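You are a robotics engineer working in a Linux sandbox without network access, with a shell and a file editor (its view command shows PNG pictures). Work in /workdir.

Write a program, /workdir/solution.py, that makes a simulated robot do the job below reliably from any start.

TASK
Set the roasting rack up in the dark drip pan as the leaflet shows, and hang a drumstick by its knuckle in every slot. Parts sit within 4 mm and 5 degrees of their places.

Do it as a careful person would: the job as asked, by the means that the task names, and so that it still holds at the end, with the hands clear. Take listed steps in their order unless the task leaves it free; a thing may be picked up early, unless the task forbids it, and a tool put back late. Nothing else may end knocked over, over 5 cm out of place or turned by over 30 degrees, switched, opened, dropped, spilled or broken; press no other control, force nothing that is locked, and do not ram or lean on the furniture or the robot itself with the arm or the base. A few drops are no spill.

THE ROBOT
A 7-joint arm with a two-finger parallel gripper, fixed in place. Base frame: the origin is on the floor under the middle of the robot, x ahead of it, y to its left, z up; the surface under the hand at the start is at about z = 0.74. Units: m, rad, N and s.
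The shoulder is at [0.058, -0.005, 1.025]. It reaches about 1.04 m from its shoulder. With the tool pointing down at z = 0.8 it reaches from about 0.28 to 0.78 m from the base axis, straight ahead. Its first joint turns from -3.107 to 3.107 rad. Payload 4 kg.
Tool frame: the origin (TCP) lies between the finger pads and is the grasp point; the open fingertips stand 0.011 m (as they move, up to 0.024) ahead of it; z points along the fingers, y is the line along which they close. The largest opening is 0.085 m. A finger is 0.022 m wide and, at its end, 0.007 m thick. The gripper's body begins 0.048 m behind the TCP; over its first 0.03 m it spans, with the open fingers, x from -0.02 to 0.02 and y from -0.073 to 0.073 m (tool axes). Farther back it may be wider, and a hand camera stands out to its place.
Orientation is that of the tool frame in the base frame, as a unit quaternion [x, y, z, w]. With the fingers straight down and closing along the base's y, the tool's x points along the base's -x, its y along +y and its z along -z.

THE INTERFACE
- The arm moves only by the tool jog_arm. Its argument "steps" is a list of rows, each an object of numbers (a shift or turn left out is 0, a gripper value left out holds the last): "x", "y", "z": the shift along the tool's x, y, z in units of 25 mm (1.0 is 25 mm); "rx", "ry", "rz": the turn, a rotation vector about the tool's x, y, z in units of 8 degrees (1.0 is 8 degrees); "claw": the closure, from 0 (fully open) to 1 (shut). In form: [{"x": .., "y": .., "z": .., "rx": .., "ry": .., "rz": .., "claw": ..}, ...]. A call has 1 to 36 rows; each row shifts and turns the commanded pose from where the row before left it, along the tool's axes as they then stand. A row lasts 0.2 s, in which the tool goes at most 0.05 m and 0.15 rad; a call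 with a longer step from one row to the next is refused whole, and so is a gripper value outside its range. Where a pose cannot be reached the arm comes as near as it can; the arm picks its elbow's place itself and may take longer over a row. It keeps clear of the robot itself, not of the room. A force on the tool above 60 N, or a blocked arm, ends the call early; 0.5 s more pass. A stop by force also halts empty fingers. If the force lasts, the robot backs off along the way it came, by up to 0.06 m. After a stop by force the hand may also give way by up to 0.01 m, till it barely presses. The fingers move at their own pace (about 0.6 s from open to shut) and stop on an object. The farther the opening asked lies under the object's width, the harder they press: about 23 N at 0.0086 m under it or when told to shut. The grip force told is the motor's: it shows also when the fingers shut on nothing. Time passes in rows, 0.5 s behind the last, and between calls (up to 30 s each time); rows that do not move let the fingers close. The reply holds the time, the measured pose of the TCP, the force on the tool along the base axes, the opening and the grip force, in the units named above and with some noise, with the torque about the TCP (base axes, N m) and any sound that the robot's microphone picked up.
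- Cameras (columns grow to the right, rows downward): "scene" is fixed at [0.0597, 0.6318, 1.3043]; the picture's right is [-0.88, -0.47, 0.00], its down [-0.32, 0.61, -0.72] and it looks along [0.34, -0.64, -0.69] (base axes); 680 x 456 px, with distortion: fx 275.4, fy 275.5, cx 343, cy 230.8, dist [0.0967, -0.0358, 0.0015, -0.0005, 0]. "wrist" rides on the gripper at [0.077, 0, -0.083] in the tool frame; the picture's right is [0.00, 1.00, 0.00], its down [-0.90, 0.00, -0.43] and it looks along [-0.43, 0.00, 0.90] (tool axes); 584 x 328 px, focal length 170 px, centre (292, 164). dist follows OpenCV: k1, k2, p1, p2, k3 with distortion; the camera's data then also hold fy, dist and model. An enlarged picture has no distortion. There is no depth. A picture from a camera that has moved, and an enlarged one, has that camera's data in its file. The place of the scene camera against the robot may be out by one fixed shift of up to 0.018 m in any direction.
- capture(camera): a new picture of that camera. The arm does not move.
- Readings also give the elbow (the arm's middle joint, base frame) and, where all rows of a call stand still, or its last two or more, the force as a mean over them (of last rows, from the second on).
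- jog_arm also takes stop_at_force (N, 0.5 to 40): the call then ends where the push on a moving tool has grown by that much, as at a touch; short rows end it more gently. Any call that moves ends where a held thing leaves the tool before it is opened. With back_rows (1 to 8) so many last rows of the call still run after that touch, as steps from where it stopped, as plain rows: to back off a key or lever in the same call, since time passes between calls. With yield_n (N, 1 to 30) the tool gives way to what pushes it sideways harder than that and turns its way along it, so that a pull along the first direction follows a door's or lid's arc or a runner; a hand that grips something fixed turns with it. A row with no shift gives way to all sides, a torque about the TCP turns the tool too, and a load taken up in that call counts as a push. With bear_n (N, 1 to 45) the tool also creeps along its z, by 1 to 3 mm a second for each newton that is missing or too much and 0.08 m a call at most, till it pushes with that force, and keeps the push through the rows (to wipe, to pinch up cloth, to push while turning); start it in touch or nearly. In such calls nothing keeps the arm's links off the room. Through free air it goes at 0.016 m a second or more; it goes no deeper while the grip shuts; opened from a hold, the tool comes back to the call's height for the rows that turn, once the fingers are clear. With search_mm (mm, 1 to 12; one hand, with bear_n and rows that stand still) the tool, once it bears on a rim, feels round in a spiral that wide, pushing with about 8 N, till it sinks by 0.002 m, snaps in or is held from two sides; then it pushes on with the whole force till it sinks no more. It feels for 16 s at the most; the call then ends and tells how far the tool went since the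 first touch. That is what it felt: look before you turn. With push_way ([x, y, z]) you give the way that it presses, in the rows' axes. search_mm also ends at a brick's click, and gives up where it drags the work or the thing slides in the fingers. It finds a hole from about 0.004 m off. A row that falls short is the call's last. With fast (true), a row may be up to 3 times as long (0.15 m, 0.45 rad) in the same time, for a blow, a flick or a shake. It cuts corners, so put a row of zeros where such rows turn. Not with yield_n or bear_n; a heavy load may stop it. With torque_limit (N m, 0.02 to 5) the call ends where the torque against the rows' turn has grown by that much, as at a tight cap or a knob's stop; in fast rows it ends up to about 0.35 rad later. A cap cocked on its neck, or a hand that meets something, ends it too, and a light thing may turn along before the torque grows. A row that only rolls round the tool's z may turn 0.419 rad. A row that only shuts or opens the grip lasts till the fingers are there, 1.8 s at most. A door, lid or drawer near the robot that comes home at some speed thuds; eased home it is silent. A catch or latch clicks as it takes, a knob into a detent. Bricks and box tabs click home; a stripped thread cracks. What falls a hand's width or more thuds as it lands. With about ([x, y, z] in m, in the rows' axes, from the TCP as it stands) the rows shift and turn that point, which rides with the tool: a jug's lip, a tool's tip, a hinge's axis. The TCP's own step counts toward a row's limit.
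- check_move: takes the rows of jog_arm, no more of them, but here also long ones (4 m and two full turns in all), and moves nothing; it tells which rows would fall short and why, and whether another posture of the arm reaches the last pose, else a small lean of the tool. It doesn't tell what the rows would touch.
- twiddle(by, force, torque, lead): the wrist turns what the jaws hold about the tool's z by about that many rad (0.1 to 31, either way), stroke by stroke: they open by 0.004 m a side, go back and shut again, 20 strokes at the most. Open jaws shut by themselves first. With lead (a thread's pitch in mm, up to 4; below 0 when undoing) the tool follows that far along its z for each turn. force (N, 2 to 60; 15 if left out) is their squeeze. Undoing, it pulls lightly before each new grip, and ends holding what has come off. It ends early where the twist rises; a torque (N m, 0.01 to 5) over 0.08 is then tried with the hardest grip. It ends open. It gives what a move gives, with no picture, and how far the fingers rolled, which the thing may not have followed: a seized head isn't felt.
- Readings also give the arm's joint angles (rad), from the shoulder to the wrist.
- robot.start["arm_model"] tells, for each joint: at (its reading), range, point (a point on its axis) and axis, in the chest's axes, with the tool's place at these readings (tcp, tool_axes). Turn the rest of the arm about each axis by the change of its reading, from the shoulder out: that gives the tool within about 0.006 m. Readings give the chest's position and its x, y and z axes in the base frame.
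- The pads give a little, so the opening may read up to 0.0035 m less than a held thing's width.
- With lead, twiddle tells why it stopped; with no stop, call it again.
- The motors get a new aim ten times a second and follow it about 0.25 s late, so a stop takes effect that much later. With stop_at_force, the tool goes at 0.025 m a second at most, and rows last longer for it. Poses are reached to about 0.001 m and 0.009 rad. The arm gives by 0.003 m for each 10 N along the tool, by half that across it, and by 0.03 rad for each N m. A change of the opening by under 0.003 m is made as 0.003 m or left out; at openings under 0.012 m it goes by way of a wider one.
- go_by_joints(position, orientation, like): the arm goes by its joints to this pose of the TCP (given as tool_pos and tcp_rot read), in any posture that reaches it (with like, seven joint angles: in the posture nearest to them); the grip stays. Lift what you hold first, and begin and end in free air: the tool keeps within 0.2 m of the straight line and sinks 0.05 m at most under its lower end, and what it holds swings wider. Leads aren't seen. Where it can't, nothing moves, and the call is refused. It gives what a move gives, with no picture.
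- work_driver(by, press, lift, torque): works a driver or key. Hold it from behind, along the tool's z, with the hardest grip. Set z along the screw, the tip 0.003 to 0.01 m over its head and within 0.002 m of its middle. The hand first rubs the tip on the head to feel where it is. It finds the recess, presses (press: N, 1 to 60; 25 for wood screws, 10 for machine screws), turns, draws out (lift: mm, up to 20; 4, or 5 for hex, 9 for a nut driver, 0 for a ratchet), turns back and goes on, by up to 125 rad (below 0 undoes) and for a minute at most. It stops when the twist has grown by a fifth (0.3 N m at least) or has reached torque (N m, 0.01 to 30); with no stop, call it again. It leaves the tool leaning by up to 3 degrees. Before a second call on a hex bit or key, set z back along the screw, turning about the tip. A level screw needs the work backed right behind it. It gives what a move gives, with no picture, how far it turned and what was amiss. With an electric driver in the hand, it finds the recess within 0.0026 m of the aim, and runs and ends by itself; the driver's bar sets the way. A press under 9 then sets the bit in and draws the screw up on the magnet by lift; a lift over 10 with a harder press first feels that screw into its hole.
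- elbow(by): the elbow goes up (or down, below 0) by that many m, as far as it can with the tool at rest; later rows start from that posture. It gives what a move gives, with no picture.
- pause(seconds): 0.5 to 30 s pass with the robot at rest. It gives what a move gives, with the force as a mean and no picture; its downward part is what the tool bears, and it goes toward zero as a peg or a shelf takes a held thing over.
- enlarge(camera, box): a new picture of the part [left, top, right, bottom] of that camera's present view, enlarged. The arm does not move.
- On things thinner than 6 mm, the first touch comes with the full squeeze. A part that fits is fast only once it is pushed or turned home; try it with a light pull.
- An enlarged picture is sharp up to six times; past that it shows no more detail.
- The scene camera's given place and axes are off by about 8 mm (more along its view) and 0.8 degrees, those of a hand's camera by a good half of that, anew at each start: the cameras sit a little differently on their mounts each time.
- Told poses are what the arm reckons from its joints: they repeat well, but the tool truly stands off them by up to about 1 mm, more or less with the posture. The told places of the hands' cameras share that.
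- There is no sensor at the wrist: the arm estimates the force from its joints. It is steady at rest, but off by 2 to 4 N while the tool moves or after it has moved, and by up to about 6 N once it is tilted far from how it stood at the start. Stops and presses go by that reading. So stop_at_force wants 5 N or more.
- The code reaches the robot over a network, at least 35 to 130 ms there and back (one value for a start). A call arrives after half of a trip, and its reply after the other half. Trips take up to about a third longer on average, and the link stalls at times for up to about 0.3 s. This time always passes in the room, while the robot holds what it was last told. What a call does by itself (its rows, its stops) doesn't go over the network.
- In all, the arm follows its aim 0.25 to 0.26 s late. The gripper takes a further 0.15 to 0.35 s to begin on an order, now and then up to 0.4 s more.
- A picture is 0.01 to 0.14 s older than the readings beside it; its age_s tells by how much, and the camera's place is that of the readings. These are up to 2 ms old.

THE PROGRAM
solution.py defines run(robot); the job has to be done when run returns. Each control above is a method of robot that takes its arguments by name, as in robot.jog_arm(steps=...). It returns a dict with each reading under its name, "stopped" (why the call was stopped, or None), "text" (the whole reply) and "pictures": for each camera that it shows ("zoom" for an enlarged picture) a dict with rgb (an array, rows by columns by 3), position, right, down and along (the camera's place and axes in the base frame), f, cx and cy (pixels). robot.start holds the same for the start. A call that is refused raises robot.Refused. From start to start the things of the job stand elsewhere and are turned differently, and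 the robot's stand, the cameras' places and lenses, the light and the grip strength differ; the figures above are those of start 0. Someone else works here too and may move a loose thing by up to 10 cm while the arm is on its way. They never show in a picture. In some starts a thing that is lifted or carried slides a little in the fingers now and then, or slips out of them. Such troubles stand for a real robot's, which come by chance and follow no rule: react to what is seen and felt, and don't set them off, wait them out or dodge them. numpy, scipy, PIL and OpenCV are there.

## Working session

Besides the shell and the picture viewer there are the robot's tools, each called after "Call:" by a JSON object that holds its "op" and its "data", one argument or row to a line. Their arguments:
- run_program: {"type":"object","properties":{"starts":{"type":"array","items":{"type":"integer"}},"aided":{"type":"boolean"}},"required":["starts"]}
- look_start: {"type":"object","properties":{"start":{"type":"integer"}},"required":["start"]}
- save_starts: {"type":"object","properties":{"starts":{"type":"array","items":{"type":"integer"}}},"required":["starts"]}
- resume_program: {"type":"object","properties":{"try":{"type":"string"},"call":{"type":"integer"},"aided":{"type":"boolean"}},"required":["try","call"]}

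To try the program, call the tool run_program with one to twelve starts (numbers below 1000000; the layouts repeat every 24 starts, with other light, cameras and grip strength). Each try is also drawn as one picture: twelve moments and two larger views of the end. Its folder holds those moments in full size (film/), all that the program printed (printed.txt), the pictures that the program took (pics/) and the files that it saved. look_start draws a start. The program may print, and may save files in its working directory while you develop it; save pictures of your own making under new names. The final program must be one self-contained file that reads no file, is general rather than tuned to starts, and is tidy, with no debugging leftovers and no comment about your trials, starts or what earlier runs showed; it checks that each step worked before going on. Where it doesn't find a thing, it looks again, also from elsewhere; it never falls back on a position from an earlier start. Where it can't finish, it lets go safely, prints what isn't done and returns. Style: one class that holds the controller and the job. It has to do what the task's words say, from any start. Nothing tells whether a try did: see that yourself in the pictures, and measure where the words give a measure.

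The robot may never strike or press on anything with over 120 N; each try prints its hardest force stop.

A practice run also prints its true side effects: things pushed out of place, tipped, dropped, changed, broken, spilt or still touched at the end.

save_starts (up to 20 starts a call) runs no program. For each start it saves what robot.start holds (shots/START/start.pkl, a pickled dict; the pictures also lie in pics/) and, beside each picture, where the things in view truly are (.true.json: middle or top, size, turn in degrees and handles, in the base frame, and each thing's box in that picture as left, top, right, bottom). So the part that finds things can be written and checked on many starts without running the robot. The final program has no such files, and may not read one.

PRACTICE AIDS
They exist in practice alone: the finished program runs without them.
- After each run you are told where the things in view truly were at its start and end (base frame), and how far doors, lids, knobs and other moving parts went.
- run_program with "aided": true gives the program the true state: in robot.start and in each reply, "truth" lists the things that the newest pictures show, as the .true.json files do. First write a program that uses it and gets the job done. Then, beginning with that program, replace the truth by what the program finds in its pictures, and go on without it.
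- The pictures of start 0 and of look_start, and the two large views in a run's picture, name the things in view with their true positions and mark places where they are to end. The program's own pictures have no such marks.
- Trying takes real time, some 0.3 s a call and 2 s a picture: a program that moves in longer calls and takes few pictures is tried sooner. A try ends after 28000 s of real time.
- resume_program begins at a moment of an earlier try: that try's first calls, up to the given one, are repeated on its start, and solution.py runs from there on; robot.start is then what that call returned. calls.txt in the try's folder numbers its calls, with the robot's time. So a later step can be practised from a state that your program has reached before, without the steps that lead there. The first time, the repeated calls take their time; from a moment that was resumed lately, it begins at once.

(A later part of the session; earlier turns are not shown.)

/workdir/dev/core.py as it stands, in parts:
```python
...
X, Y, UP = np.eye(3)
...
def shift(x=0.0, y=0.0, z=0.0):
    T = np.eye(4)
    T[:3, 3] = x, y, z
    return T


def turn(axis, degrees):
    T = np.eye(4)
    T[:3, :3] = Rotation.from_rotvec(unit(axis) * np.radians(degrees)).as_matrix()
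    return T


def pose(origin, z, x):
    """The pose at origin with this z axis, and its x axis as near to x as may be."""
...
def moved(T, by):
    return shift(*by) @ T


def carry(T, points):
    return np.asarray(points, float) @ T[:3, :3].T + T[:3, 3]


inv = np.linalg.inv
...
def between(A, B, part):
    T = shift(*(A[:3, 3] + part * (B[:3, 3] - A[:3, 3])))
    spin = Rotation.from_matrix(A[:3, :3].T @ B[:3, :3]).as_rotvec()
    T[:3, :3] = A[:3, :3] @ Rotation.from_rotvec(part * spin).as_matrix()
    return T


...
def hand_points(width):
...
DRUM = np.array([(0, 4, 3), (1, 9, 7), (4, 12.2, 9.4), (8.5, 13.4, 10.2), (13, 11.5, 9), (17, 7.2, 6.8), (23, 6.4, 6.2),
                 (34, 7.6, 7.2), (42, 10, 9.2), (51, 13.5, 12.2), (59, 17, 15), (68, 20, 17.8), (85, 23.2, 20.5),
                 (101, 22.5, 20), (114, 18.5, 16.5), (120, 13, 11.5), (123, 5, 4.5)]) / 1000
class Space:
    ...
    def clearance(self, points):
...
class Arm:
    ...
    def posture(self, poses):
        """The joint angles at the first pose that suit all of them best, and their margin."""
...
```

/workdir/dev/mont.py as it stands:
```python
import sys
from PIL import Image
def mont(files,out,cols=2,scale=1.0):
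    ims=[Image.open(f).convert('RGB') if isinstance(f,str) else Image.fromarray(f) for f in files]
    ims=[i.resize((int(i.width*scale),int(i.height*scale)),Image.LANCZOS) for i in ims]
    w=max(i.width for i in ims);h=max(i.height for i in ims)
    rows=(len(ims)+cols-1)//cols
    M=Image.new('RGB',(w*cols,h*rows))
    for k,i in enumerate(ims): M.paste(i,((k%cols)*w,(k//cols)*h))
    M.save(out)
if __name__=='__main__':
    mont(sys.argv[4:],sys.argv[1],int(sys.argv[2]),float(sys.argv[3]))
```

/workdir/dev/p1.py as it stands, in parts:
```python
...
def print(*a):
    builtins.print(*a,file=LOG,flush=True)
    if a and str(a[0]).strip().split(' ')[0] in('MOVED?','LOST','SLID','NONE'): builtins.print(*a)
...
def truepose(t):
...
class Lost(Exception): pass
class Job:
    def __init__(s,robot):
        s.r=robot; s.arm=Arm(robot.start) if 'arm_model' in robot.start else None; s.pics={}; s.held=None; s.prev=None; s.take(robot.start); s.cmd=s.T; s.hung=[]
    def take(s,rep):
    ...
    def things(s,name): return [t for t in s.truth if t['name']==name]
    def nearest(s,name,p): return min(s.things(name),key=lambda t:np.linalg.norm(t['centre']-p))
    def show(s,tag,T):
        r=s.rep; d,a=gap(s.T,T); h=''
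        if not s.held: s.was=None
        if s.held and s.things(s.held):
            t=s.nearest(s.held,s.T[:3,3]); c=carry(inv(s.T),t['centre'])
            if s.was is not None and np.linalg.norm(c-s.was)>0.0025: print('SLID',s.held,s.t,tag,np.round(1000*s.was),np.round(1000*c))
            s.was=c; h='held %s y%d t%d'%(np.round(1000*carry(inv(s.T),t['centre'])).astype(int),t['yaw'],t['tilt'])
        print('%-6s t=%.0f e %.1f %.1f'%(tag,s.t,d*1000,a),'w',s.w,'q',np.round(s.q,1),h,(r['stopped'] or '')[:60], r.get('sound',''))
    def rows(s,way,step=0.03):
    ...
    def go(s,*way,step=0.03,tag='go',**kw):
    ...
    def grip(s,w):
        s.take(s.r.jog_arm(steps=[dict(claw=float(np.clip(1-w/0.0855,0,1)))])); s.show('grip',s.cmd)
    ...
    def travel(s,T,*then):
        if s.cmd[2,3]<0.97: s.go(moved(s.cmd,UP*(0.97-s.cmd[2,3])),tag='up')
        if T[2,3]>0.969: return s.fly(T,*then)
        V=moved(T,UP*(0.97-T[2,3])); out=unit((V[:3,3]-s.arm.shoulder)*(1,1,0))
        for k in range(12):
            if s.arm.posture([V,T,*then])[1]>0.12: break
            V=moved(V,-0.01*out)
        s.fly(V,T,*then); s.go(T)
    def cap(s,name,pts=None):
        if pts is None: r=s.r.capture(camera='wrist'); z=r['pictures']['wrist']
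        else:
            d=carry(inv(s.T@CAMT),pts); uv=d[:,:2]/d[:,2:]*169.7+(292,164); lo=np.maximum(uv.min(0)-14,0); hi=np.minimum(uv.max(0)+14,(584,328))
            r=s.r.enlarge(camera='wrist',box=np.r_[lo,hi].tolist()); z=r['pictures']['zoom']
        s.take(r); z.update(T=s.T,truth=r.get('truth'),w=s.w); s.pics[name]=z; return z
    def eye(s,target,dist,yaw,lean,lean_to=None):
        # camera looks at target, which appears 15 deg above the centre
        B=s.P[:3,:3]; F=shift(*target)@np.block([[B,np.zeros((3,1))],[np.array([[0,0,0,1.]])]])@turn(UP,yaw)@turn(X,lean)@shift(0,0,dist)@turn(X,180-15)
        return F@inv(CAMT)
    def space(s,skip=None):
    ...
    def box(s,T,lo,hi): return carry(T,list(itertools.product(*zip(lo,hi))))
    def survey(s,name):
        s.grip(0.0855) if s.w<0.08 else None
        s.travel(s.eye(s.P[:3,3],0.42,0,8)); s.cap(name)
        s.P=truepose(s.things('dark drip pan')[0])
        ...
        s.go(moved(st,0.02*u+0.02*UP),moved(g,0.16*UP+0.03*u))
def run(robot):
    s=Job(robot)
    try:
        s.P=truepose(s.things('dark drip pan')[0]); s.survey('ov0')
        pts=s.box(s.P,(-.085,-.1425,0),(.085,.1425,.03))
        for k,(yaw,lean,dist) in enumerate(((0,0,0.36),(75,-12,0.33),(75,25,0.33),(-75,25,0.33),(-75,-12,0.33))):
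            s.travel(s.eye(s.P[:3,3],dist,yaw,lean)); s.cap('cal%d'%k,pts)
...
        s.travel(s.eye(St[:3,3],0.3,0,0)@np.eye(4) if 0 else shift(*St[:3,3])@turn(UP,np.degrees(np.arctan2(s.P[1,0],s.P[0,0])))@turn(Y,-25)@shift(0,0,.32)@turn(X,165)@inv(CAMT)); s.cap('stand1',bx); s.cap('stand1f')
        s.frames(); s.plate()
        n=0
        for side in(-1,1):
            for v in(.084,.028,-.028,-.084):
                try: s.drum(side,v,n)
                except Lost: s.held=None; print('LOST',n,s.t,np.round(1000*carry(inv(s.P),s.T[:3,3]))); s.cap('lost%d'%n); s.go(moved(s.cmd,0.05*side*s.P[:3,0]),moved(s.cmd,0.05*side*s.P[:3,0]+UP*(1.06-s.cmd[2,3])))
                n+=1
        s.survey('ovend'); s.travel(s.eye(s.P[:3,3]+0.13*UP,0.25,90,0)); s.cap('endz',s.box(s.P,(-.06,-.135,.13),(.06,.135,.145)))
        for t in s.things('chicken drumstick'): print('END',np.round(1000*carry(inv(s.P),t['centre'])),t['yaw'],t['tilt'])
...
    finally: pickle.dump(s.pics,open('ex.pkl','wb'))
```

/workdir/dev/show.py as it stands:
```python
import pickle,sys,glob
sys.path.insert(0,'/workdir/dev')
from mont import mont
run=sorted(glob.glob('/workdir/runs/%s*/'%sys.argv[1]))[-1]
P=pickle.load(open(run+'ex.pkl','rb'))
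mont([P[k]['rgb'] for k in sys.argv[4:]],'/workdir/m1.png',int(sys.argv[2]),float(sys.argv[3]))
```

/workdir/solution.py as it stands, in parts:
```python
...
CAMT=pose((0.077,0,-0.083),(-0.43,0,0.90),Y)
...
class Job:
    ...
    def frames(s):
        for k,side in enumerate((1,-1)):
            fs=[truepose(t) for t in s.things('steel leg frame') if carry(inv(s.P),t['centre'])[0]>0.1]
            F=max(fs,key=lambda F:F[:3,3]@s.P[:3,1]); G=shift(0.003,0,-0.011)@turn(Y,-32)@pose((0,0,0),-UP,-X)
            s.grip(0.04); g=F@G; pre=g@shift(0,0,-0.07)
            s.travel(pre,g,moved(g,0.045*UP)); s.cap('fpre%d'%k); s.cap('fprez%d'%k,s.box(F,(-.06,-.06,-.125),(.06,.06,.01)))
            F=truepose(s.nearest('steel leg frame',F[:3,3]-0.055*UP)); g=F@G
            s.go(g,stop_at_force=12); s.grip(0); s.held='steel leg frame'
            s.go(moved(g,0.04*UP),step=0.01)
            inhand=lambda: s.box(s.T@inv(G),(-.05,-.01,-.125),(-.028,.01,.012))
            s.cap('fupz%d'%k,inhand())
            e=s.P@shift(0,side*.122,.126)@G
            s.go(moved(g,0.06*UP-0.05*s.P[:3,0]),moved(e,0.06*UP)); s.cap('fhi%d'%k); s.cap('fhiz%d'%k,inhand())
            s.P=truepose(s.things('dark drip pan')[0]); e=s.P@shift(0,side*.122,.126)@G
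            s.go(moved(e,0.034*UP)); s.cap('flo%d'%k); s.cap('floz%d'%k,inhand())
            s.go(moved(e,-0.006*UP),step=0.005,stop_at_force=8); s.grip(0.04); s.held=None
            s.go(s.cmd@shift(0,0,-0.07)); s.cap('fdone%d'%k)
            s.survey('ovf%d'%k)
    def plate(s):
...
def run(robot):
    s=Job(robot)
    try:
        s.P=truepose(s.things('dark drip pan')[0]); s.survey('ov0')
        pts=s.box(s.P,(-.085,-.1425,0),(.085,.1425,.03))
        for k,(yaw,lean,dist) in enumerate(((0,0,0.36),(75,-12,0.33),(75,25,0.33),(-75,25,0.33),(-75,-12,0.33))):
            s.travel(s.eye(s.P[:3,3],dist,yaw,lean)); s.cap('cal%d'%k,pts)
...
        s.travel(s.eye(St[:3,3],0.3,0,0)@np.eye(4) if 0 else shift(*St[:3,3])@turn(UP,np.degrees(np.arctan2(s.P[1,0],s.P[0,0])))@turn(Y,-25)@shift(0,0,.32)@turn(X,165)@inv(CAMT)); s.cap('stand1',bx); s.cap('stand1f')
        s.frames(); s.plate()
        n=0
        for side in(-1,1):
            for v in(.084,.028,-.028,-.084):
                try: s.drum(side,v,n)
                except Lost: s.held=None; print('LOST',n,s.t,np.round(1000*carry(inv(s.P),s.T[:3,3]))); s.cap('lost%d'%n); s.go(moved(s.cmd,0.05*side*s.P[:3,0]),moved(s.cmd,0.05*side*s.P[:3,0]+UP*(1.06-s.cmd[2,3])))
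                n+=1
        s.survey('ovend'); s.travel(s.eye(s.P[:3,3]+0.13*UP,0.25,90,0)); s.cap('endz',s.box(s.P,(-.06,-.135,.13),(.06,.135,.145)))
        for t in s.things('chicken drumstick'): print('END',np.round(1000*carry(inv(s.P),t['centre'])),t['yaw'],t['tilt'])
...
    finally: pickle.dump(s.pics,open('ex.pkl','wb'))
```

```bash
cd /workdir; for s in 0 4; do echo == $s; grep -n "pick\|place\|LOW\|HUNG\|LOST" runs/013_start$s/log.txt | cut -c1-120; done; grep -n -B14 "LOST 4" runs/013_start0/log.txt | cut -c1-190 | head -5;  awk '/t=3[01][0-9] /' runs/013_start0/log.txt | cut -c1-190; echo; awk '/t=(29|30|31|32)[0-9] /' runs/013_start4/log.txt | cut -c1-190; echo; grep "^grip" runs/013_start1/log.txt | grep -v "w 0.0[458]" | cut -c1-60; head -5 runs/013_start1/calls.txt | cut -c1-250
```

```text
== 0
57:pick [2.539e+01 0.000e+00 0.000e+00 8.000e-03 1.000e-02 8.750e-01]
63:place [10.6   0.   30.    0.    5.13  0.29]
72:HUNG -1 0.084 (0, 30, 0) [-35.  83.  82.] 75.0 0
77:pick [2.70e+01 0.00e+00 0.00e+00 8.00e-03 1.40e-02 6.78e-01]
83:place [10.87  0.    0.    0.    4.87  0.34]
92:HUNG -1 0.028 (0, 0, 0) [-35.  28.  82.] 45.0 0
97:pick [2.70e+01 0.00e+00 0.00e+00 8.00e-03 1.40e-02 5.51e-01]
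103:place [10.87  0.    0.    0.    4.87  0.36]
112:HUNG -1 -0.028 (0, 0, 0) [-35. -28.  82.] 45.0 0
117:pick [2.70e+01 0.00e+00 0.00e+00 8.00e-03 1.90e-02 3.33e-01]
123:place [8.5  0.   0.   0.   2.5  0.36]
131:HUNG -1 -0.084 (0, 0, 0) [-35. -85.  82.] 45.0 0
136:pick [ 2.7232e+01  4.0000e+00 -8.0000e+00  3.0000e-03  1.2000e-02  7.4800e-01]
142:place [10.7   0.   30.    0.    5.09  0.35]
159:LOST 4 321.4 [199. 106. 129.]
163:pick [29.4    8.     0.     0.     0.039  0.491]
169:place [10.7   0.   30.    0.   11.61  0.39]
180:HUNG 1 0.028 (0, 30, 0) [16. 18. 23.] -164.0 97
185:pick [2.94e+01 8.00e+00 0.00e+00 7.00e-03 2.20e-02 7.71e-01]
191:place [10.8   0.   20.    0.    6.91  0.32]
199:HUNG 1 -0.028 (0, 20, 0) [ 36. -28.  83.] -154.0 1
204:pick [-1.9214e+01  8.0000e+00  1.6000e+01 -1.0000e-02 -5.0000e-03  4.4600e-01]
209:LOST 7 421.3 [ 30.  52. 161.]
== 4
56:pick [2.70e+01 0.00e+00 0.00e+00 8.00e-03 1.20e-02 9.11e-01]
62:place [10.    0.    0.   10.    8.38  0.36]
70:HUNG -1 0.084 (0, 0, 10) [-37.  84.  83.] 54.0 2
75:pick [2.70e+01 0.00e+00 0.00e+00 8.00e-03 1.50e-02 7.83e-01]
81:place [10.87  0.    0.    0.    4.87  0.36]
89:HUNG -1 0.028 (0, 0, 0) [-35.  28.  82.] 44.0 0
94:pick [2.70e+01 0.00e+00 0.00e+00 8.00e-03 1.40e-02 6.49e-01]
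100:place [10.87  0.    0.    0.    4.87  0.36]
109:HUNG -1 -0.028 (0, 0, 0) [-35. -27.  82.] 44.0 0
114:pick [2.70e+01 0.00e+00 0.00e+00 8.00e-03 1.80e-02 4.78e-01]
120:place [8.5 0.  0.  0.  2.5 0.4]
128:HUNG -1 -0.084 (0, 0, 0) [-35. -84.  82.] 44.0 0
133:pick [ 2.62e+01  0.00e+00 -8.00e+00  3.00e-03  1.60e-02  5.51e-01]
139:place [ 9.4   8.   40.    0.   10.66  0.36]
154:LOST 4 301.1 [197. 109. 131.]
159:pick [1.8059e+01 8.0000e+00 0.0000e+00 1.0000e-03 1.0000e-03 7.8300e-01]
164:LOST 5 322.9 [164. 102.  49.]
169:pick [1.8163e+01 8.0000e+00 0.0000e+00 1.0000e-03 1.0000e-03 3.5400e-01]
175:place [10.7   0.   30.    0.   11.61  0.34]
184:HUNG 1 -0.028 (0, 30, 0) [ 37. -27.  82.] -167.0 0
189:pick [2.82e+01 4.00e+00 0.00e+00 7.00e-03 1.20e-02 9.20e-01]
195:place [ 6.53  8.   20.   10.    4.11  0.24]
204:HUNG 1 -0.084 (8, 20, 10) [ 48. -78.  82.] -158.0 5
145-go     t=321 e 59.6 97.1 w 0.0 q [ 0.1  0.9 -0.1  1.1  0.1  1.   2.2] held [ 23 -84  97] y-136 t96 stopped in row 1: the held thing left the tool; the commande 
146-clock: 321.4
147-tool_pos: [0.7286, 0.1135, 0.8808]
148-tcp_rot: [0.35, 0.931, 0.043, 0.096]
149-wrist_force: [1.3, -1.2, 1.2]
fly    t=305 e 0.2 0.2 w 0.0848 q [ 0.4  0.   0.3  1.8 -0.2  1.   0.8]   
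grip   t=307 e 0.2 0.1 w 0.0501 q [ 0.4  0.   0.3  1.8 -0.2  1.   0.8]   
fly    t=312 e 0.8 0.4 w 0.0501 q [ 0.2  0.8 -0.   0.9  0.1  1.2  2.2]   
go     t=313 e 0.7 0.2 w 0.0501 q [ 0.2  0.9 -0.   1.1  0.1  0.9  2.2]   
go     t=317 e 0.9 0.2 w 0.0501 q [ 0.2  1.  -0.   1.2  0.1  0.8  2.2]   
grip   t=319 e 0.7 0.3 w 0.0328 q [ 0.2  1.  -0.   1.2  0.1  0.8  2.2]   

fly    t=293 e 0.4 0.2 w 0.0504 q [ 0.2  1.  -0.   0.4  0.   1.5  2.2]   
go     t=295 e 0.5 0.2 w 0.0504 q [ 0.2  1.1 -0.1  0.8  0.   1.2  2.2]   
go     t=298 e 0.6 0.2 w 0.0504 q [ 0.2  1.1 -0.   0.9  0.   1.   2.2]   
grip   t=300 e 0.6 0.2 w 0.0304 q [ 0.2  1.1 -0.   0.9  0.   1.   2.2]   
go     t=301 e 1.8 0.3 w 0.0 q [ 0.2  1.  -0.   0.7  0.   1.2  2.2] held [ 40 -19 108] y-122 t96 stopped in row 4: the held thing left the tool; the commande 
go     t=304 e 108.9 0.3 w 0.0 q [ 0.1  1.2  0.   0.  -0.   1.7  2.3]   
grip   t=305 e 0.2 0.0 w 0.0852 q [ 0.1  1.2  0.   0.  -0.   1.7  2.3]   
up     t=306 e 9.8 0.3 w 0.0852 q [ 0.1  1.2  0.   0.  -0.   1.7  2.3]   
fly    t=311 e 0.8 0.2 w 0.0852 q [ 0.2  0.1  0.1  1.7 -0.2  1.1  0.7]   
grip   t=313 e 0.7 0.2 w 0.0504 q [ 0.2  0.1  0.1  1.7 -0.2  1.1  0.7]   
fly    t=318 e 0.5 0.3 w 0.0504 q [ 0.3  0.9 -0.1  0.6  0.2  1.4  2.3]   
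go     t=320 e 0.6 0.3 w 0.0504 q [ 0.3  1.  -0.   0.9  0.2  1.1  2.2]   
go     t=323 e 20.7 1.6 w 0.0504 q [ 0.3  1.1 -0.   0.9  0.2  1.   2.2]  stopped in row 4: the force on the tool changed by as much a 
go     t=326 e 29.7 2.0 w 0.0504 q [0.2 1.1 0.  0.  0.2 1.8 2.4]   
grip   t=328 e 0.0 0.0 w 0.0852 q [0.2 1.1 0.  0.  0.2 1.8 2.4]   

grip   t=44 e 0.5 0.2 w 0.0391 q [0.3 0.5 0.  1.5 0.4 0.8 0.
grip   t=55 e 0.5 0.3 w 0.0069 q [0.3 1.  0.  0.9 0.6 1.  1.
grip   t=74 e 0.5 0.1 w 0.0396 q [ 0.4  0.   0.   1.8 -0.2  
grip   t=85 e 0.3 0.1 w 0.0069 q [0.3 0.9 0.  1.3 0.6 0.8 1.
grip   t=116 e 0.3 0.3 w 0.012 q [ 1.5  1.   0.   1.2  0.3  
grip   t=126 e 0.4 0.0 w 0.0396 q [ 0.3  0.5 -0.4  1.7  0.2 
grip   t=146 e 1.0 0.1 w 0.0313 q [ 0.8  1.   0.   1.2 -0.1 
grip   t=157 e 0.5 0.2 w 0.0389 q [ 1.8  1.5  0.9  1.7  1.  
grip   t=187 e 0.7 0.1 w 0.0299 q [ 0.9  0.8  0.   1.5 -0.1 
grip   t=198 e 0.6 0.2 w 0.0361 q [ 1.5  1.4  0.6  1.3  0.7 
grip   t=230 e 1.5 0.2 w 0.0297 q [ 0.8  0.7 -0.   1.8 -0.2 
grip   t=241 e 0.5 0.1 w 0.0373 q [ 1.6  1.4  0.6  1.5  0.7 
grip   t=271 e 1.2 0.3 w 0.0271 q [ 0.8  0.6 -0.   2.  -0.2 
grip   t=282 e 0.6 0.0 w 0.0331 q [ 1.7  1.4  0.5  1.7  0.7 
grip   t=310 e 0.5 0.3 w 0.0299 q [ 0.4  1.1 -0.   0.8  0.1 
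grip   t=322 e 0.4 0.1 w 0.0363 q [-0.3  1.5 -0.7  1.  -0.8 
grip   t=352 e 1.1 0.2 w 0.0292 q [0.4 1.  0.  1.2 0.2 0.9 1
grip   t=363 e 0.5 0.2 w 0.0363 q [-0.3  1.5 -0.6  1.  -0.7 
grip   t=390 e 1.0 0.1 w 0.0288 q [0.3 0.8 0.  1.5 0.1 0.7 2
grip   t=402 e 0.8 0.2 w 0.0347 q [-0.3  1.5 -0.5  1.2 -0.7 
grip   t=428 e 1.2 0.4 w 0.0299 q [0.3 0.7 0.1 1.8 0.2 0.6 1
grip   t=439 e 1.0 0.2 w 0.0368 q [-0.4  1.3 -0.5  1.4 -0.6 
1 5.4 s go_by_joints
2 5.5 s capture
3 6.8 s go_by_joints
4 6.9 s enlarge
5 11.2 s go_by_joints
```

```bash
cd /workdir
awk '$2>124 && $2<135' runs/013_start1/calls.txt; awk '$2>118 && $2<130' runs/013_start0/calls.txt; grep -n "^pick" -B6 runs/013_start0/log.txt | head -8 | cut -c1-80; python - <<'E'
import pickle,numpy as np
exec(open('dev/core.py').read())
for i in range(12):
    st=pickle.load(open(f'shots/{i}/start.pkl','rb')); a=Arm(st); print(i,np.round(a.shoulder,4),np.round(a.lengths,4),st['chest position'])
print(a.limits.tolist()); print(st.keys()); print(st['text'][:600])
d=np.linspace(0,.123,200); A=np.interp(d,DRUM[:,0],DRUM[:,1])*np.interp(d,DRUM[:,0],DRUM[:,2]); print((A*d).sum()/A.sum())
E
```

```text
83 124.5 s jog_arm
84 125.9 s jog_arm
85 127.1 s jog_arm
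86 127.2 s capture
87 128.8 s jog_arm
88 130.6 s go_by_joints
89 130.7 s capture
90 132.2 s jog_arm
76 118.3 s jog_arm
77 118.4 s capture
78 119.7 s jog_arm
79 122.0 s jog_arm
80 122.2 s capture
81 124.6 s jog_arm
82 124.8 s capture
83 126.7 s jog_arm
84 128.0 s jog_arm
85 129.2 s jog_arm
86 129.4 s capture
51-go     t=125 e 0.7 0.3 w 0.012 q [ 0.2  0.4 -0.2  1.8 -0.1  0.7  0.5] held [-
52-go     t=127 e 5.6 0.3 w 0.012 q [ 0.2  0.4 -0.2  1.8 -0.1  0.7  0.5] held [-
53-grip   t=128 e 0.2 0.0 w 0.0396 q [ 0.2  0.4 -0.2  1.8 -0.1  0.7  0.5] held [
54-go     t=129 e 0.9 0.1 w 0.0396 q [ 0.2  0.3 -0.2  1.7 -0.1  0.9  0.5]   
55-grip   t=131 e 0.5 0.4 w 0.0852 q [ 0.2  0.3 -0.2  1.7 -0.1  0.9  0.5]   
56-fly    t=133 e 0.6 0.2 w 0.0852 q [ 0.1  0.  -0.   1.8 -0.2  1.   0.8]   
57:pick [2.539e+01 0.000e+00 0.000e+00 8.000e-03 1.000e-02 8.750e-01]
--
0 [6.0100e-02 1.0000e-04 1.0247e+00] [0.4208 0.3144 0.3095] [0.0001, 0.0001, 1.0247]
1 [0.06   0.     1.0247] [0.4207 0.3145 0.3095] [0.0, -0.0, 1.0247]
2 [6.0100e-02 1.0000e-04 1.0247e+00] [0.4207 0.3144 0.3095] [0.0001, 0.0001, 1.0247]
3 [6.0300e-02 1.0000e-04 1.0246e+00] [0.4207 0.3144 0.3095] [0.0003, 0.0001, 1.0246]
4 [0.0601 0.     1.0247] [0.4209 0.3144 0.3095] [0.0001, 0.0, 1.0247]
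5 [ 6.000e-02 -1.000e-04  1.025e+00] [0.4208 0.3144 0.3095] [0.0, -0.0001, 1.025]
6 [5.9800e-02 2.0000e-04 1.0248e+00] [0.4208 0.3144 0.3095] [-0.0002, 0.0002, 1.0248]
7 [0.06   0.     1.0246] [0.4207 0.3144 0.3095] [0.0, -0.0, 1.0246]
8 [0.06   0.     1.0248] [0.4208 0.3144 0.3095] [0.0, 0.0, 1.0248]
9 [0.0599 0.     1.0248] [0.4207 0.3145 0.3095] [-0.0001, -0.0, 1.0248]
10 [5.9900e-02 2.0000e-04 1.0247e+00] [0.4208 0.3144 0.3095] [-0.0001, 0.0002, 1.0247]
11 [0.0601 0.     1.0248] [0.4207 0.3144 0.3095] [0.0001, 0.0, 1.0248]
[[-3.05433, 3.05433], [-2.19911, 2.19911], [-3.05433, 3.05433], [0.03491, 2.53073], [-3.05433, 3.05433], [-2.04204, 2.04204], [-3.05433, 3.05433]]
dict_keys(['stopped', 'text', 'clock', 'tool_pos', 'tcp_rot', 'wrist_force', 'moment', 'gripper_width', 'gripper_force', 'joint angles', 'elbow', 'chest position', 'chest axes', 'pictures', 'arm_model'])
clock: 0.0
tool_pos: [0.3578, 0.2891, 1.0822]
tcp_rot: [0.0, 1.0, 0.0, 0.0]
wrist_force: [0.0, 0.0, 0.0]
moment: [0.0, 0.0, 0.0]
gripper_width: 0.0853
gripper_force: 0.0
joint angles: [0.705, 0.251, -0.084, 1.452, 0.021, 1.44, 2.354]
elbow: [0.143, 0.0631, 1.4331]
chest position: [0.0001, 0.0, 1.0248]
chest axes: [[1.0, 0.0, 0.0], [0.0, 1.0, 0.0], [0.0, 0.0, 1.0]]
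0.07841326809284248
```

```bash
cd /workdir; python - <<'E'
s=open('dev/p1.py').read()
s=s[:s.index("def run(robot):")]
s=s.replace("'w',s.w,","'w',s.w,'F',s.rep.get('gripper_force'),")
s=s.replace("s.arm=Arm(robot.start) if 'arm_model' in robot.start else None;","s.arm=Arm.__new__(Arm); s.arm.shoulder=np.array([.06,0,1.0247]); s.arm.lengths=[.4208,.3144,.3095]; s.arm.limits=np.array([[-3.05433, 3.05433], [-2.19911, 2.19911], [-3.05433, 3.05433], [0.03491, 2.53073], [-3.05433, 3.05433], [-2.04204, 2.04204], [-3.05433, 3.05433]]);")
s+='''
def grasp(pitch,dd=0.081,roll=0):
    return turn(UP,roll)@shift(0,0,-dd)@turn(X,pitch)@pose((0,0.011,0),-Y,UP)
def drum2(s,side,v,n,betas,squeeze):
    s.lying=[truepose(t) for t in s.things('chicken drumstick') if t['centre'][2]<0.8]
    s.P=truepose(s.things('dark drip pan')[0])
    mine=[D for D in s.lying if carry(inv(s.P),D[:3,3])[0]*side>0]
    if not mine: print('NONE LEFT'); return
    D=max(mine,key=lambda D:D[:3,3]@s.P[:3,1]); S=s.space(D); H=hand_points(0.058); opts=[]
    for pitch,roll in itertools.product((0,4,8),(-12,-6,0,6,12)):
        g=D@grasp(pitch,roll=roll); up=moved(g,0.07*UP+0.01*side*s.P[:3,0]); m=s.arm.posture([up,g])[1]
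        c0=S.clearance(carry(g,H)); c=min(S.clearance(carry(T,H[H[:,2]<-0.03])) for T in (g,between(g,up,0.5),up))
        opts.append((min(c,0.012)*1000+min(c0,0.002)*2000+min(m,0.25)*60-pitch*0.3-abs(roll)*0.3,pitch,roll,c0*1000,c*1000,m))
    print('pick',np.round(max(opts),1)); _,pitch,roll=max(opts)[:3]
    g=D@grasp(pitch,roll=roll); up=moved(g,0.07*UP+0.01*side*s.P[:3,0])
    s.grip(0.058); s.travel(up,g); s.cap('dpre%d'%n)
    D2=truepose(s.nearest('chicken drumstick',carry(D,(0,0,-.06)))); g=D2@grasp(pitch,roll=roll)
    if s.go(moved(g,.035*UP),step=0.02) or s.go(g,step=0.02,stop_at_force=10): raise Lost()
    for w in squeeze: s.grip(w)
    s.held='chicken drumstick'; G=grasp(pitch); H=hand_points(0.054); opts=[]
    for beta,psi,gam in itertools.product(betas,(0,10,20,30,40),(-10,0,10)):
        T=s.P@shift(side*.036,v,.129)@turn(UP,-side*90)@turn(UP,-side*psi)@turn(X,beta)@turn(Y,gam)@shift(0,0,.016)@G
        m=s.arm.posture([T,moved(T,side*0.045*s.P[:3,0])])[1]
        if m<0.05: continue
        c=S.clearance(carry(T,H))
        opts.append((min(c,0.003)*1000+min(m,0.3)*20-beta*0.15-abs(gam)*0.3-abs(psi)*0.03,beta,psi,gam,c*1000,m,T))
    o=max(opts,key=lambda o:o[0]); print('place',np.round(o[:-1],2)); e=o[-1]; u=side*s.P[:3,0]
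    pre=moved(e,0.045*u+0.005*UP); st=moved(e,0.1*u+0.035*UP)
    s.go(moved(g,0.1*UP+0.01*u)); s.cap('dup%d'%n)
    s.go(st); s.cap('dst%d'%n); s.go(pre); s.cap('dab%d'%n); s.cap('dabz%d'%n,s.box(s.T@inv(G),(-.03,-.015,-.04),(.03,.015,.005)))
    s.go(moved(e,0.005*UP),step=0.01,stop_at_force=7,tag='slot'); s.go(moved(s.cmd,-0.0045*UP)); s.held=None; s.grip(s.w+0.007)
    s.go(s.cmd@shift(0,0,-0.05)); s.cap('dout%d'%n); s.hung.append((side,v))
    s.go(moved(st,0.02*u+0.02*UP),moved(g,0.16*UP+0.03*u)); s.cap('dtop%d'%n)
    t=s.nearest('chicken drumstick',e[:3,3]); print('HUNG',side,v,o[1:4],np.round(1000*carry(inv(s.P),t['centre'])),t['yaw'],t['tilt'])
def run(robot):
    s=Job(robot); s.cap('x')
    try:
        s.P=truepose(s.things('dark drip pan')[0]); n=0
        for side in(-1,1):
            s.survey('ovs%d'%side)
            for v in(.084,.028,-.028,-.084):
                try: drum2(s,side,v,n,((10,),(15,),(20,),(25,))[n%4],((.047,.044,.041),(.043,),(.040,),(.037,))[n%4])
                except Lost: s.held=None; print('LOST',n,s.t,np.round(1000*carry(inv(s.P),s.T[:3,3]))); s.cap('lost%d'%n); s.go(moved(s.cmd,0.03*side*s.P[:3,0]),moved(s.cmd,0.03*side*s.P[:3,0]+UP*(1.0-s.cmd[2,3]))); s.survey('x')
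                n+=1
        s.survey('ovend'); s.travel(s.eye(s.P[:3,3]+0.13*UP,0.25,90,0)); s.cap('endz',s.box(s.P,(-.06,-.135,.13),(.06,.135,.145)))
        for t in s.things('chicken drumstick'): print('END',np.round(1000*carry(inv(s.P),t['centre'])),t['yaw'],t['tilt'])
    finally: pickle.dump(s.pics,open('ex.pkl','wb'))
'''
open('dev/p2.py','w').write(s)
E
cat dev/core.py dev/p2.py > solution.py
```

```text
(no output)
```

Call:
{"op": "resume_program", "data": {
  "try": "013_start1",
  "call": 86,
  "aided": true
}}

```text
start 1: the program ran to its end; ended at 374 s after 192 calls; force stops 0; side effects: none; picture: runs/014_start1/film.png
truly, at the start (base frame, m): dark drip pan middle [0.494, 0.274, 0.767], turned -43.0 degrees; steel leg frame middle [0.742, 0.027, 0.824], turned -43.0 degrees; steel leg frame middle [0.797, 0.085, 0.824], turned -43.0 degrees; slotted steel plate middle [0.208, 0.582, 0.764], turned -106.0 degrees; chicken drumstick middle [0.277, 0.325, 0.77], turned 50.0 degrees; chicken drumstick middle [0.33, 0.375, 0.77], turned 47.0 degrees; chicken drumstick middle [0.378, 0.428, 0.77], turned 43.0 degrees; chicken drumstick middle [0.435, 0.484, 0.77], turned 46.0 degrees; chicken drumstick middle [0.563, 0.06, 0.77], turned -137.0 degrees; chicken drumstick middle [0.605, 0.117, 0.77], turned -131.0 degrees; chicken drumstick middle [0.664, 0.169, 0.77], turned -134.0 degrees; chicken drumstick middle [0.711, 0.222, 0.77], turned -129.0 degrees; green cutting board middle [0.494, 0.274, 0.746], turned -43.0 degrees
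truly, at the end (base frame, m): dark drip pan middle [0.494, 0.274, 0.767], turned -43.0 degrees; steel leg frame middle [0.411, 0.185, 0.822], turned -43.0 degrees; steel leg frame middle [0.577, 0.363, 0.822], turned -43.0 degrees; slotted steel plate middle [0.495, 0.275, 0.89], turned -43.0 degrees; chicken drumstick middle [0.415, 0.234, 0.834], turned 46.0 degrees; chicken drumstick middle [0.452, 0.276, 0.834], turned 61.0 degrees; chicken drumstick middle [0.489, 0.317, 0.834], turned 59.0 degrees; chicken drumstick middle [0.525, 0.359, 0.834], turned 76.0 degrees; chicken drumstick middle [0.459, 0.193, 0.834], turned -132.0 degrees; chicken drumstick middle [0.499, 0.232, 0.834], turned -147.0 degrees; chicken drumstick middle [0.539, 0.269, 0.834], turned -150.0 degrees; chicken drumstick middle [0.579, 0.311, 0.834], turned -171.0 degrees; green cutting board middle [0.494, 0.274, 0.746], turned -43.0 degrees; frame stand middle [0.769, 0.055, 0.767], turned -43.0 degrees; drumstick rack leaflet middle [0.738, 0.53, 0.873], turned -28.0 degrees
```

```bash
cd /workdir; grep "^pick\|^place\|HUNG\|END\|^slot\|F [1-9]" runs/014_start1/log.txt | grep -v "^go" | sed 's/q \[[^]]*\]//' | cut -c1-120; python dev/show.py 014 3 1.1 dpre1 dup1 dst1 dab1 dabz1 dout1 dst6 dab6 endz
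```

```text
pick [31.   0.   0.  11.1 26.   0.9]
grip   t=146 e 0.2 0.2 w 0.0449 F 3.6    
grip   t=147 e 0.3 0.2 w 0.0437 F 13.6    
place [ 5.12 10.   30.    0.    1.52  0.36]
slot   t=156 e 1.3 0.2 w 0.0437 F 12.5  held [20  0 11] y77 t10  
HUNG -1 0.084 (10, 30, 0) [-35.  83.  82.] 76.0 0
pick [31.   0.   0.   6.8 23.8  0.8]
grip   t=173 e 0.5 0.2 w 0.0444 F 6.0    
place [ 6.45 15.   10.    0.    5.6   0.37]
slot   t=182 e 0.9 0.2 w 0.0444 F 5.4  held [19  0 12] y56 t15  
HUNG -1 0.028 (15, 10, 0) [-32.  29.  82.] 59.0 0
pick [31.   0.   0.   8.5 24.8  0.6]
grip   t=198 e 0.1 0.3 w 0.0432 F 15.9    
place [ 5.7  20.   10.    0.    8.98  0.34]
slot   t=206 e 0.6 0.1 w 0.0437 F 16.2  held [20  0 11] y57 t20  
HUNG -1 -0.028 (20, 10, 0) [-33. -26.  82.] 61.0 0
pick [31.   0.   0.  11.1 43.2  0.5]
grip   t=224 e 0.4 0.2 w 0.0423 F 24.5    
place [ 5.25 25.    0.    0.    6.64  0.4 ]
slot   t=232 e 0.8 0.4 w 0.0423 F 24.5  held [19  0 12] y47 t25  
HUNG -1 -0.084 (25, 0, 0) [-30. -83.  82.] 46.0 0
pick [31.   0.   0.   8.  23.9  0.4]
grip   t=262 e 1.2 0.1 w 0.0423 F 30.8    
grip   t=263 e 0.2 0.3 w 0.0432 F 10.6    
place [ 6.3  10.   40.    0.   12.39  0.42]
slot   t=272 e 0.3 0.1 w 0.0432 F 10.9  held [19  0 11] y-173 t11  
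HUNG 1 0.084 (10, 40, 0) [37. 85. 82.] -171.0 0
pick [31.   0.   0.  11.1 24.7  0.9]
grip   t=292 e 0.3 0.5 w 0.0444 F 5.9    
place [ 6.15 15.   20.    0.   10.44  0.37]
slot   t=301 e 0.9 0.3 w 0.0444 F 5.9  held [20 -1 12] y-153 t15  
HUNG 1 0.028 (15, 20, 0) [36. 28. 82.] -150.0 0
pick [31.   0.   0.   7.8 24.7  0.8]
grip   t=318 e 0.7 0.2 w 0.0432 F 15.5    
place [ 5.6  20.   10.    0.    8.98  0.29]
slot   t=327 e 0.6 0.1 w 0.0432 F 15.9  held [19  0 12] y-143 t20  
HUNG 1 -0.028 (20, 10, 0) [ 32. -27.  82.] -147.0 0
pick [31.   0.   0.  11.1 45.9  0.7]
grip   t=347 e 0.5 0.2 w 0.0428 F 25.7    
place [ 3.19 25.    0.    0.    6.64  0.2 ]
slot   t=356 e 0.6 0.1 w 0.0428 F 25.1  held [20  0 12] y-133 t25  
HUNG 1 -0.084 (25, 0, 0) [ 30. -83.  82.] -132.0 0
END [-30. -83.  82.] 46.0 0
END [-32. -27.  82.] 61.0 0
END [-33.  28.  82.] 59.0 0
END [-35.  83.  82.] 76.0 0
END [ 30. -83.  82.] -132.0 0
END [ 32. -27.  82.] -147.0 0
END [36. 27. 82.] -150.0 0
END [37. 85. 82.] -171.0 0
```

View /workdir/m1.png

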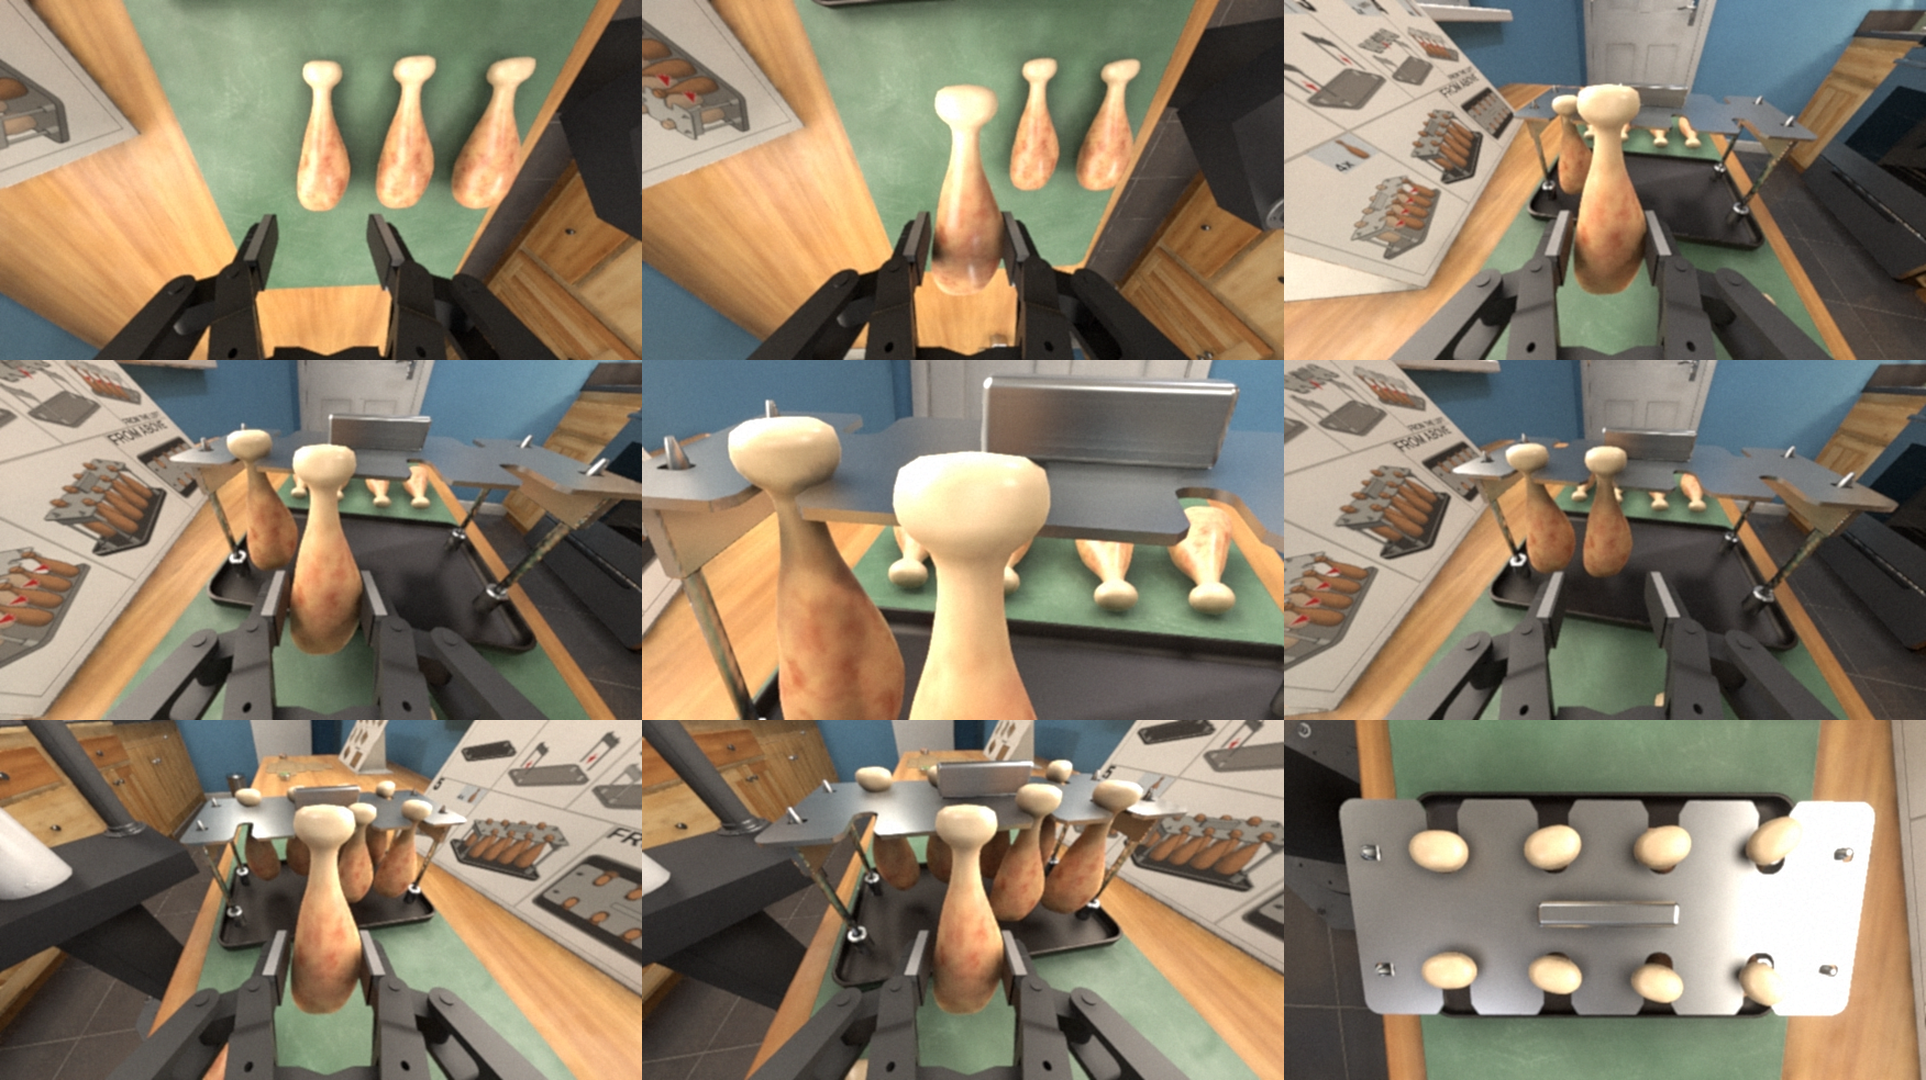

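```bash
cd /workdir
grep -n "t=\(8[5-9]\|9[0-9]\) " runs/013_start0/log.txt | sed 's/q \[[^]]*\]//' | cut -c1-150
python - <<'E'
s=open('dev/p2.py').read()
s=s.replace("((10,),(15,),(20,),(25,))[n%4],((.047,.044,.041),(.043,),(.040,),(.037,))[n%4]","(15,20),(.0395,)")
s=s.replace("shift(side*.036,v,.129)@turn(UP,-side*90)@turn(UP,-side*psi)@turn(X,beta)@turn(Y,gam)@shift(0,0,.016)@G\n        m=","shift(side*(.032+beta*.0004),v,.129)@turn(UP,-side*90)@turn(UP,-side*psi)@turn(X,beta)@turn(Y,gam)@shift(0,0,.016)@G\n        m=")
s=s.replace("""        s.P=truepose(s.things('dark drip pan')[0]); n=0
        for side in(-1,1):
            s.survey""","""        s.P=truepose(s.things('dark drip pan')[0]); n=0; s.survey('ov0')
        pts=s.box(s.P,(-.085,-.1425,0),(.085,.1425,.03))
        for k,(yaw,lean,dist) in enumerate(((0,0,0.36),(75,-12,0.33),(75,25,0.33),(-75,25,0.33),(-75,-12,0.33))):
            s.travel(s.eye(s.P[:3,3],dist,yaw,lean)); s.cap('cal%d'%k,pts)
        s.survey('ov1'); fs=s.things('steel leg frame'); St=shift(*np.mean([f['centre'] for f in fs],0)[:2],0.782)@turn(UP,fs[0]['yaw']); bx=s.box(St,(-.06,-.06,-.03),(.06,.06,.11)); s.cap('stand0',bx)
        s.travel(shift(*St[:3,3])@turn(UP,np.degrees(np.arctan2(s.P[1,0],s.P[0,0])))@turn(Y,-25)@shift(0,0,.32)@turn(X,165)@inv(CAMT)); s.cap('stand1',bx)
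        s.frames(); s.plate()
        for side in(-1,1):
            s.survey""")
s=s.replace("    finally: pickle","    except Lost: print('LOST part',s.held,s.t); s.held=None; s.survey('lost')\n    finally: pickle")
s=s.replace("s.go(moved(e,-0.006*UP),step=0.005,stop_at_force=8); s.grip(0.04); s.held=None","s.go(moved(e,-0.006*UP),step=0.005,stop_at_force=10); s.held=None; s.grip(0.04)")
open('dev/p2.py','w').write(s)
E
cat dev/core.py dev/p2.py > solution.py
```

```text
30:go     t=86 e 0.6 0.2 w 0.0396    
31:grip   t=88 e 0.4 0.2 w 0.0068    
32:go     t=90 e 0.5 0.2 w 0.0068  held [25  0 36] y-45 t0  
33:go     t=93 e 1.0 0.2 w 0.0068  held [25  0 38] y-45 t3  
34:go     t=94 e 1.4 0.2 w 0.0068  held [25  0 38] y-45 t3  
35:go     t=96 e 33.9 0.2 w 0.0068  held [26  0 37] y-45 t1 stopped in row 4: the force on the tool changed by as much a 
37:grip   t=97 e 0.2 0.0 w 0.04  held [42  0 60] y-45 t0  
38:go     t=99 e 1.7 0.1 w 0.04    
```

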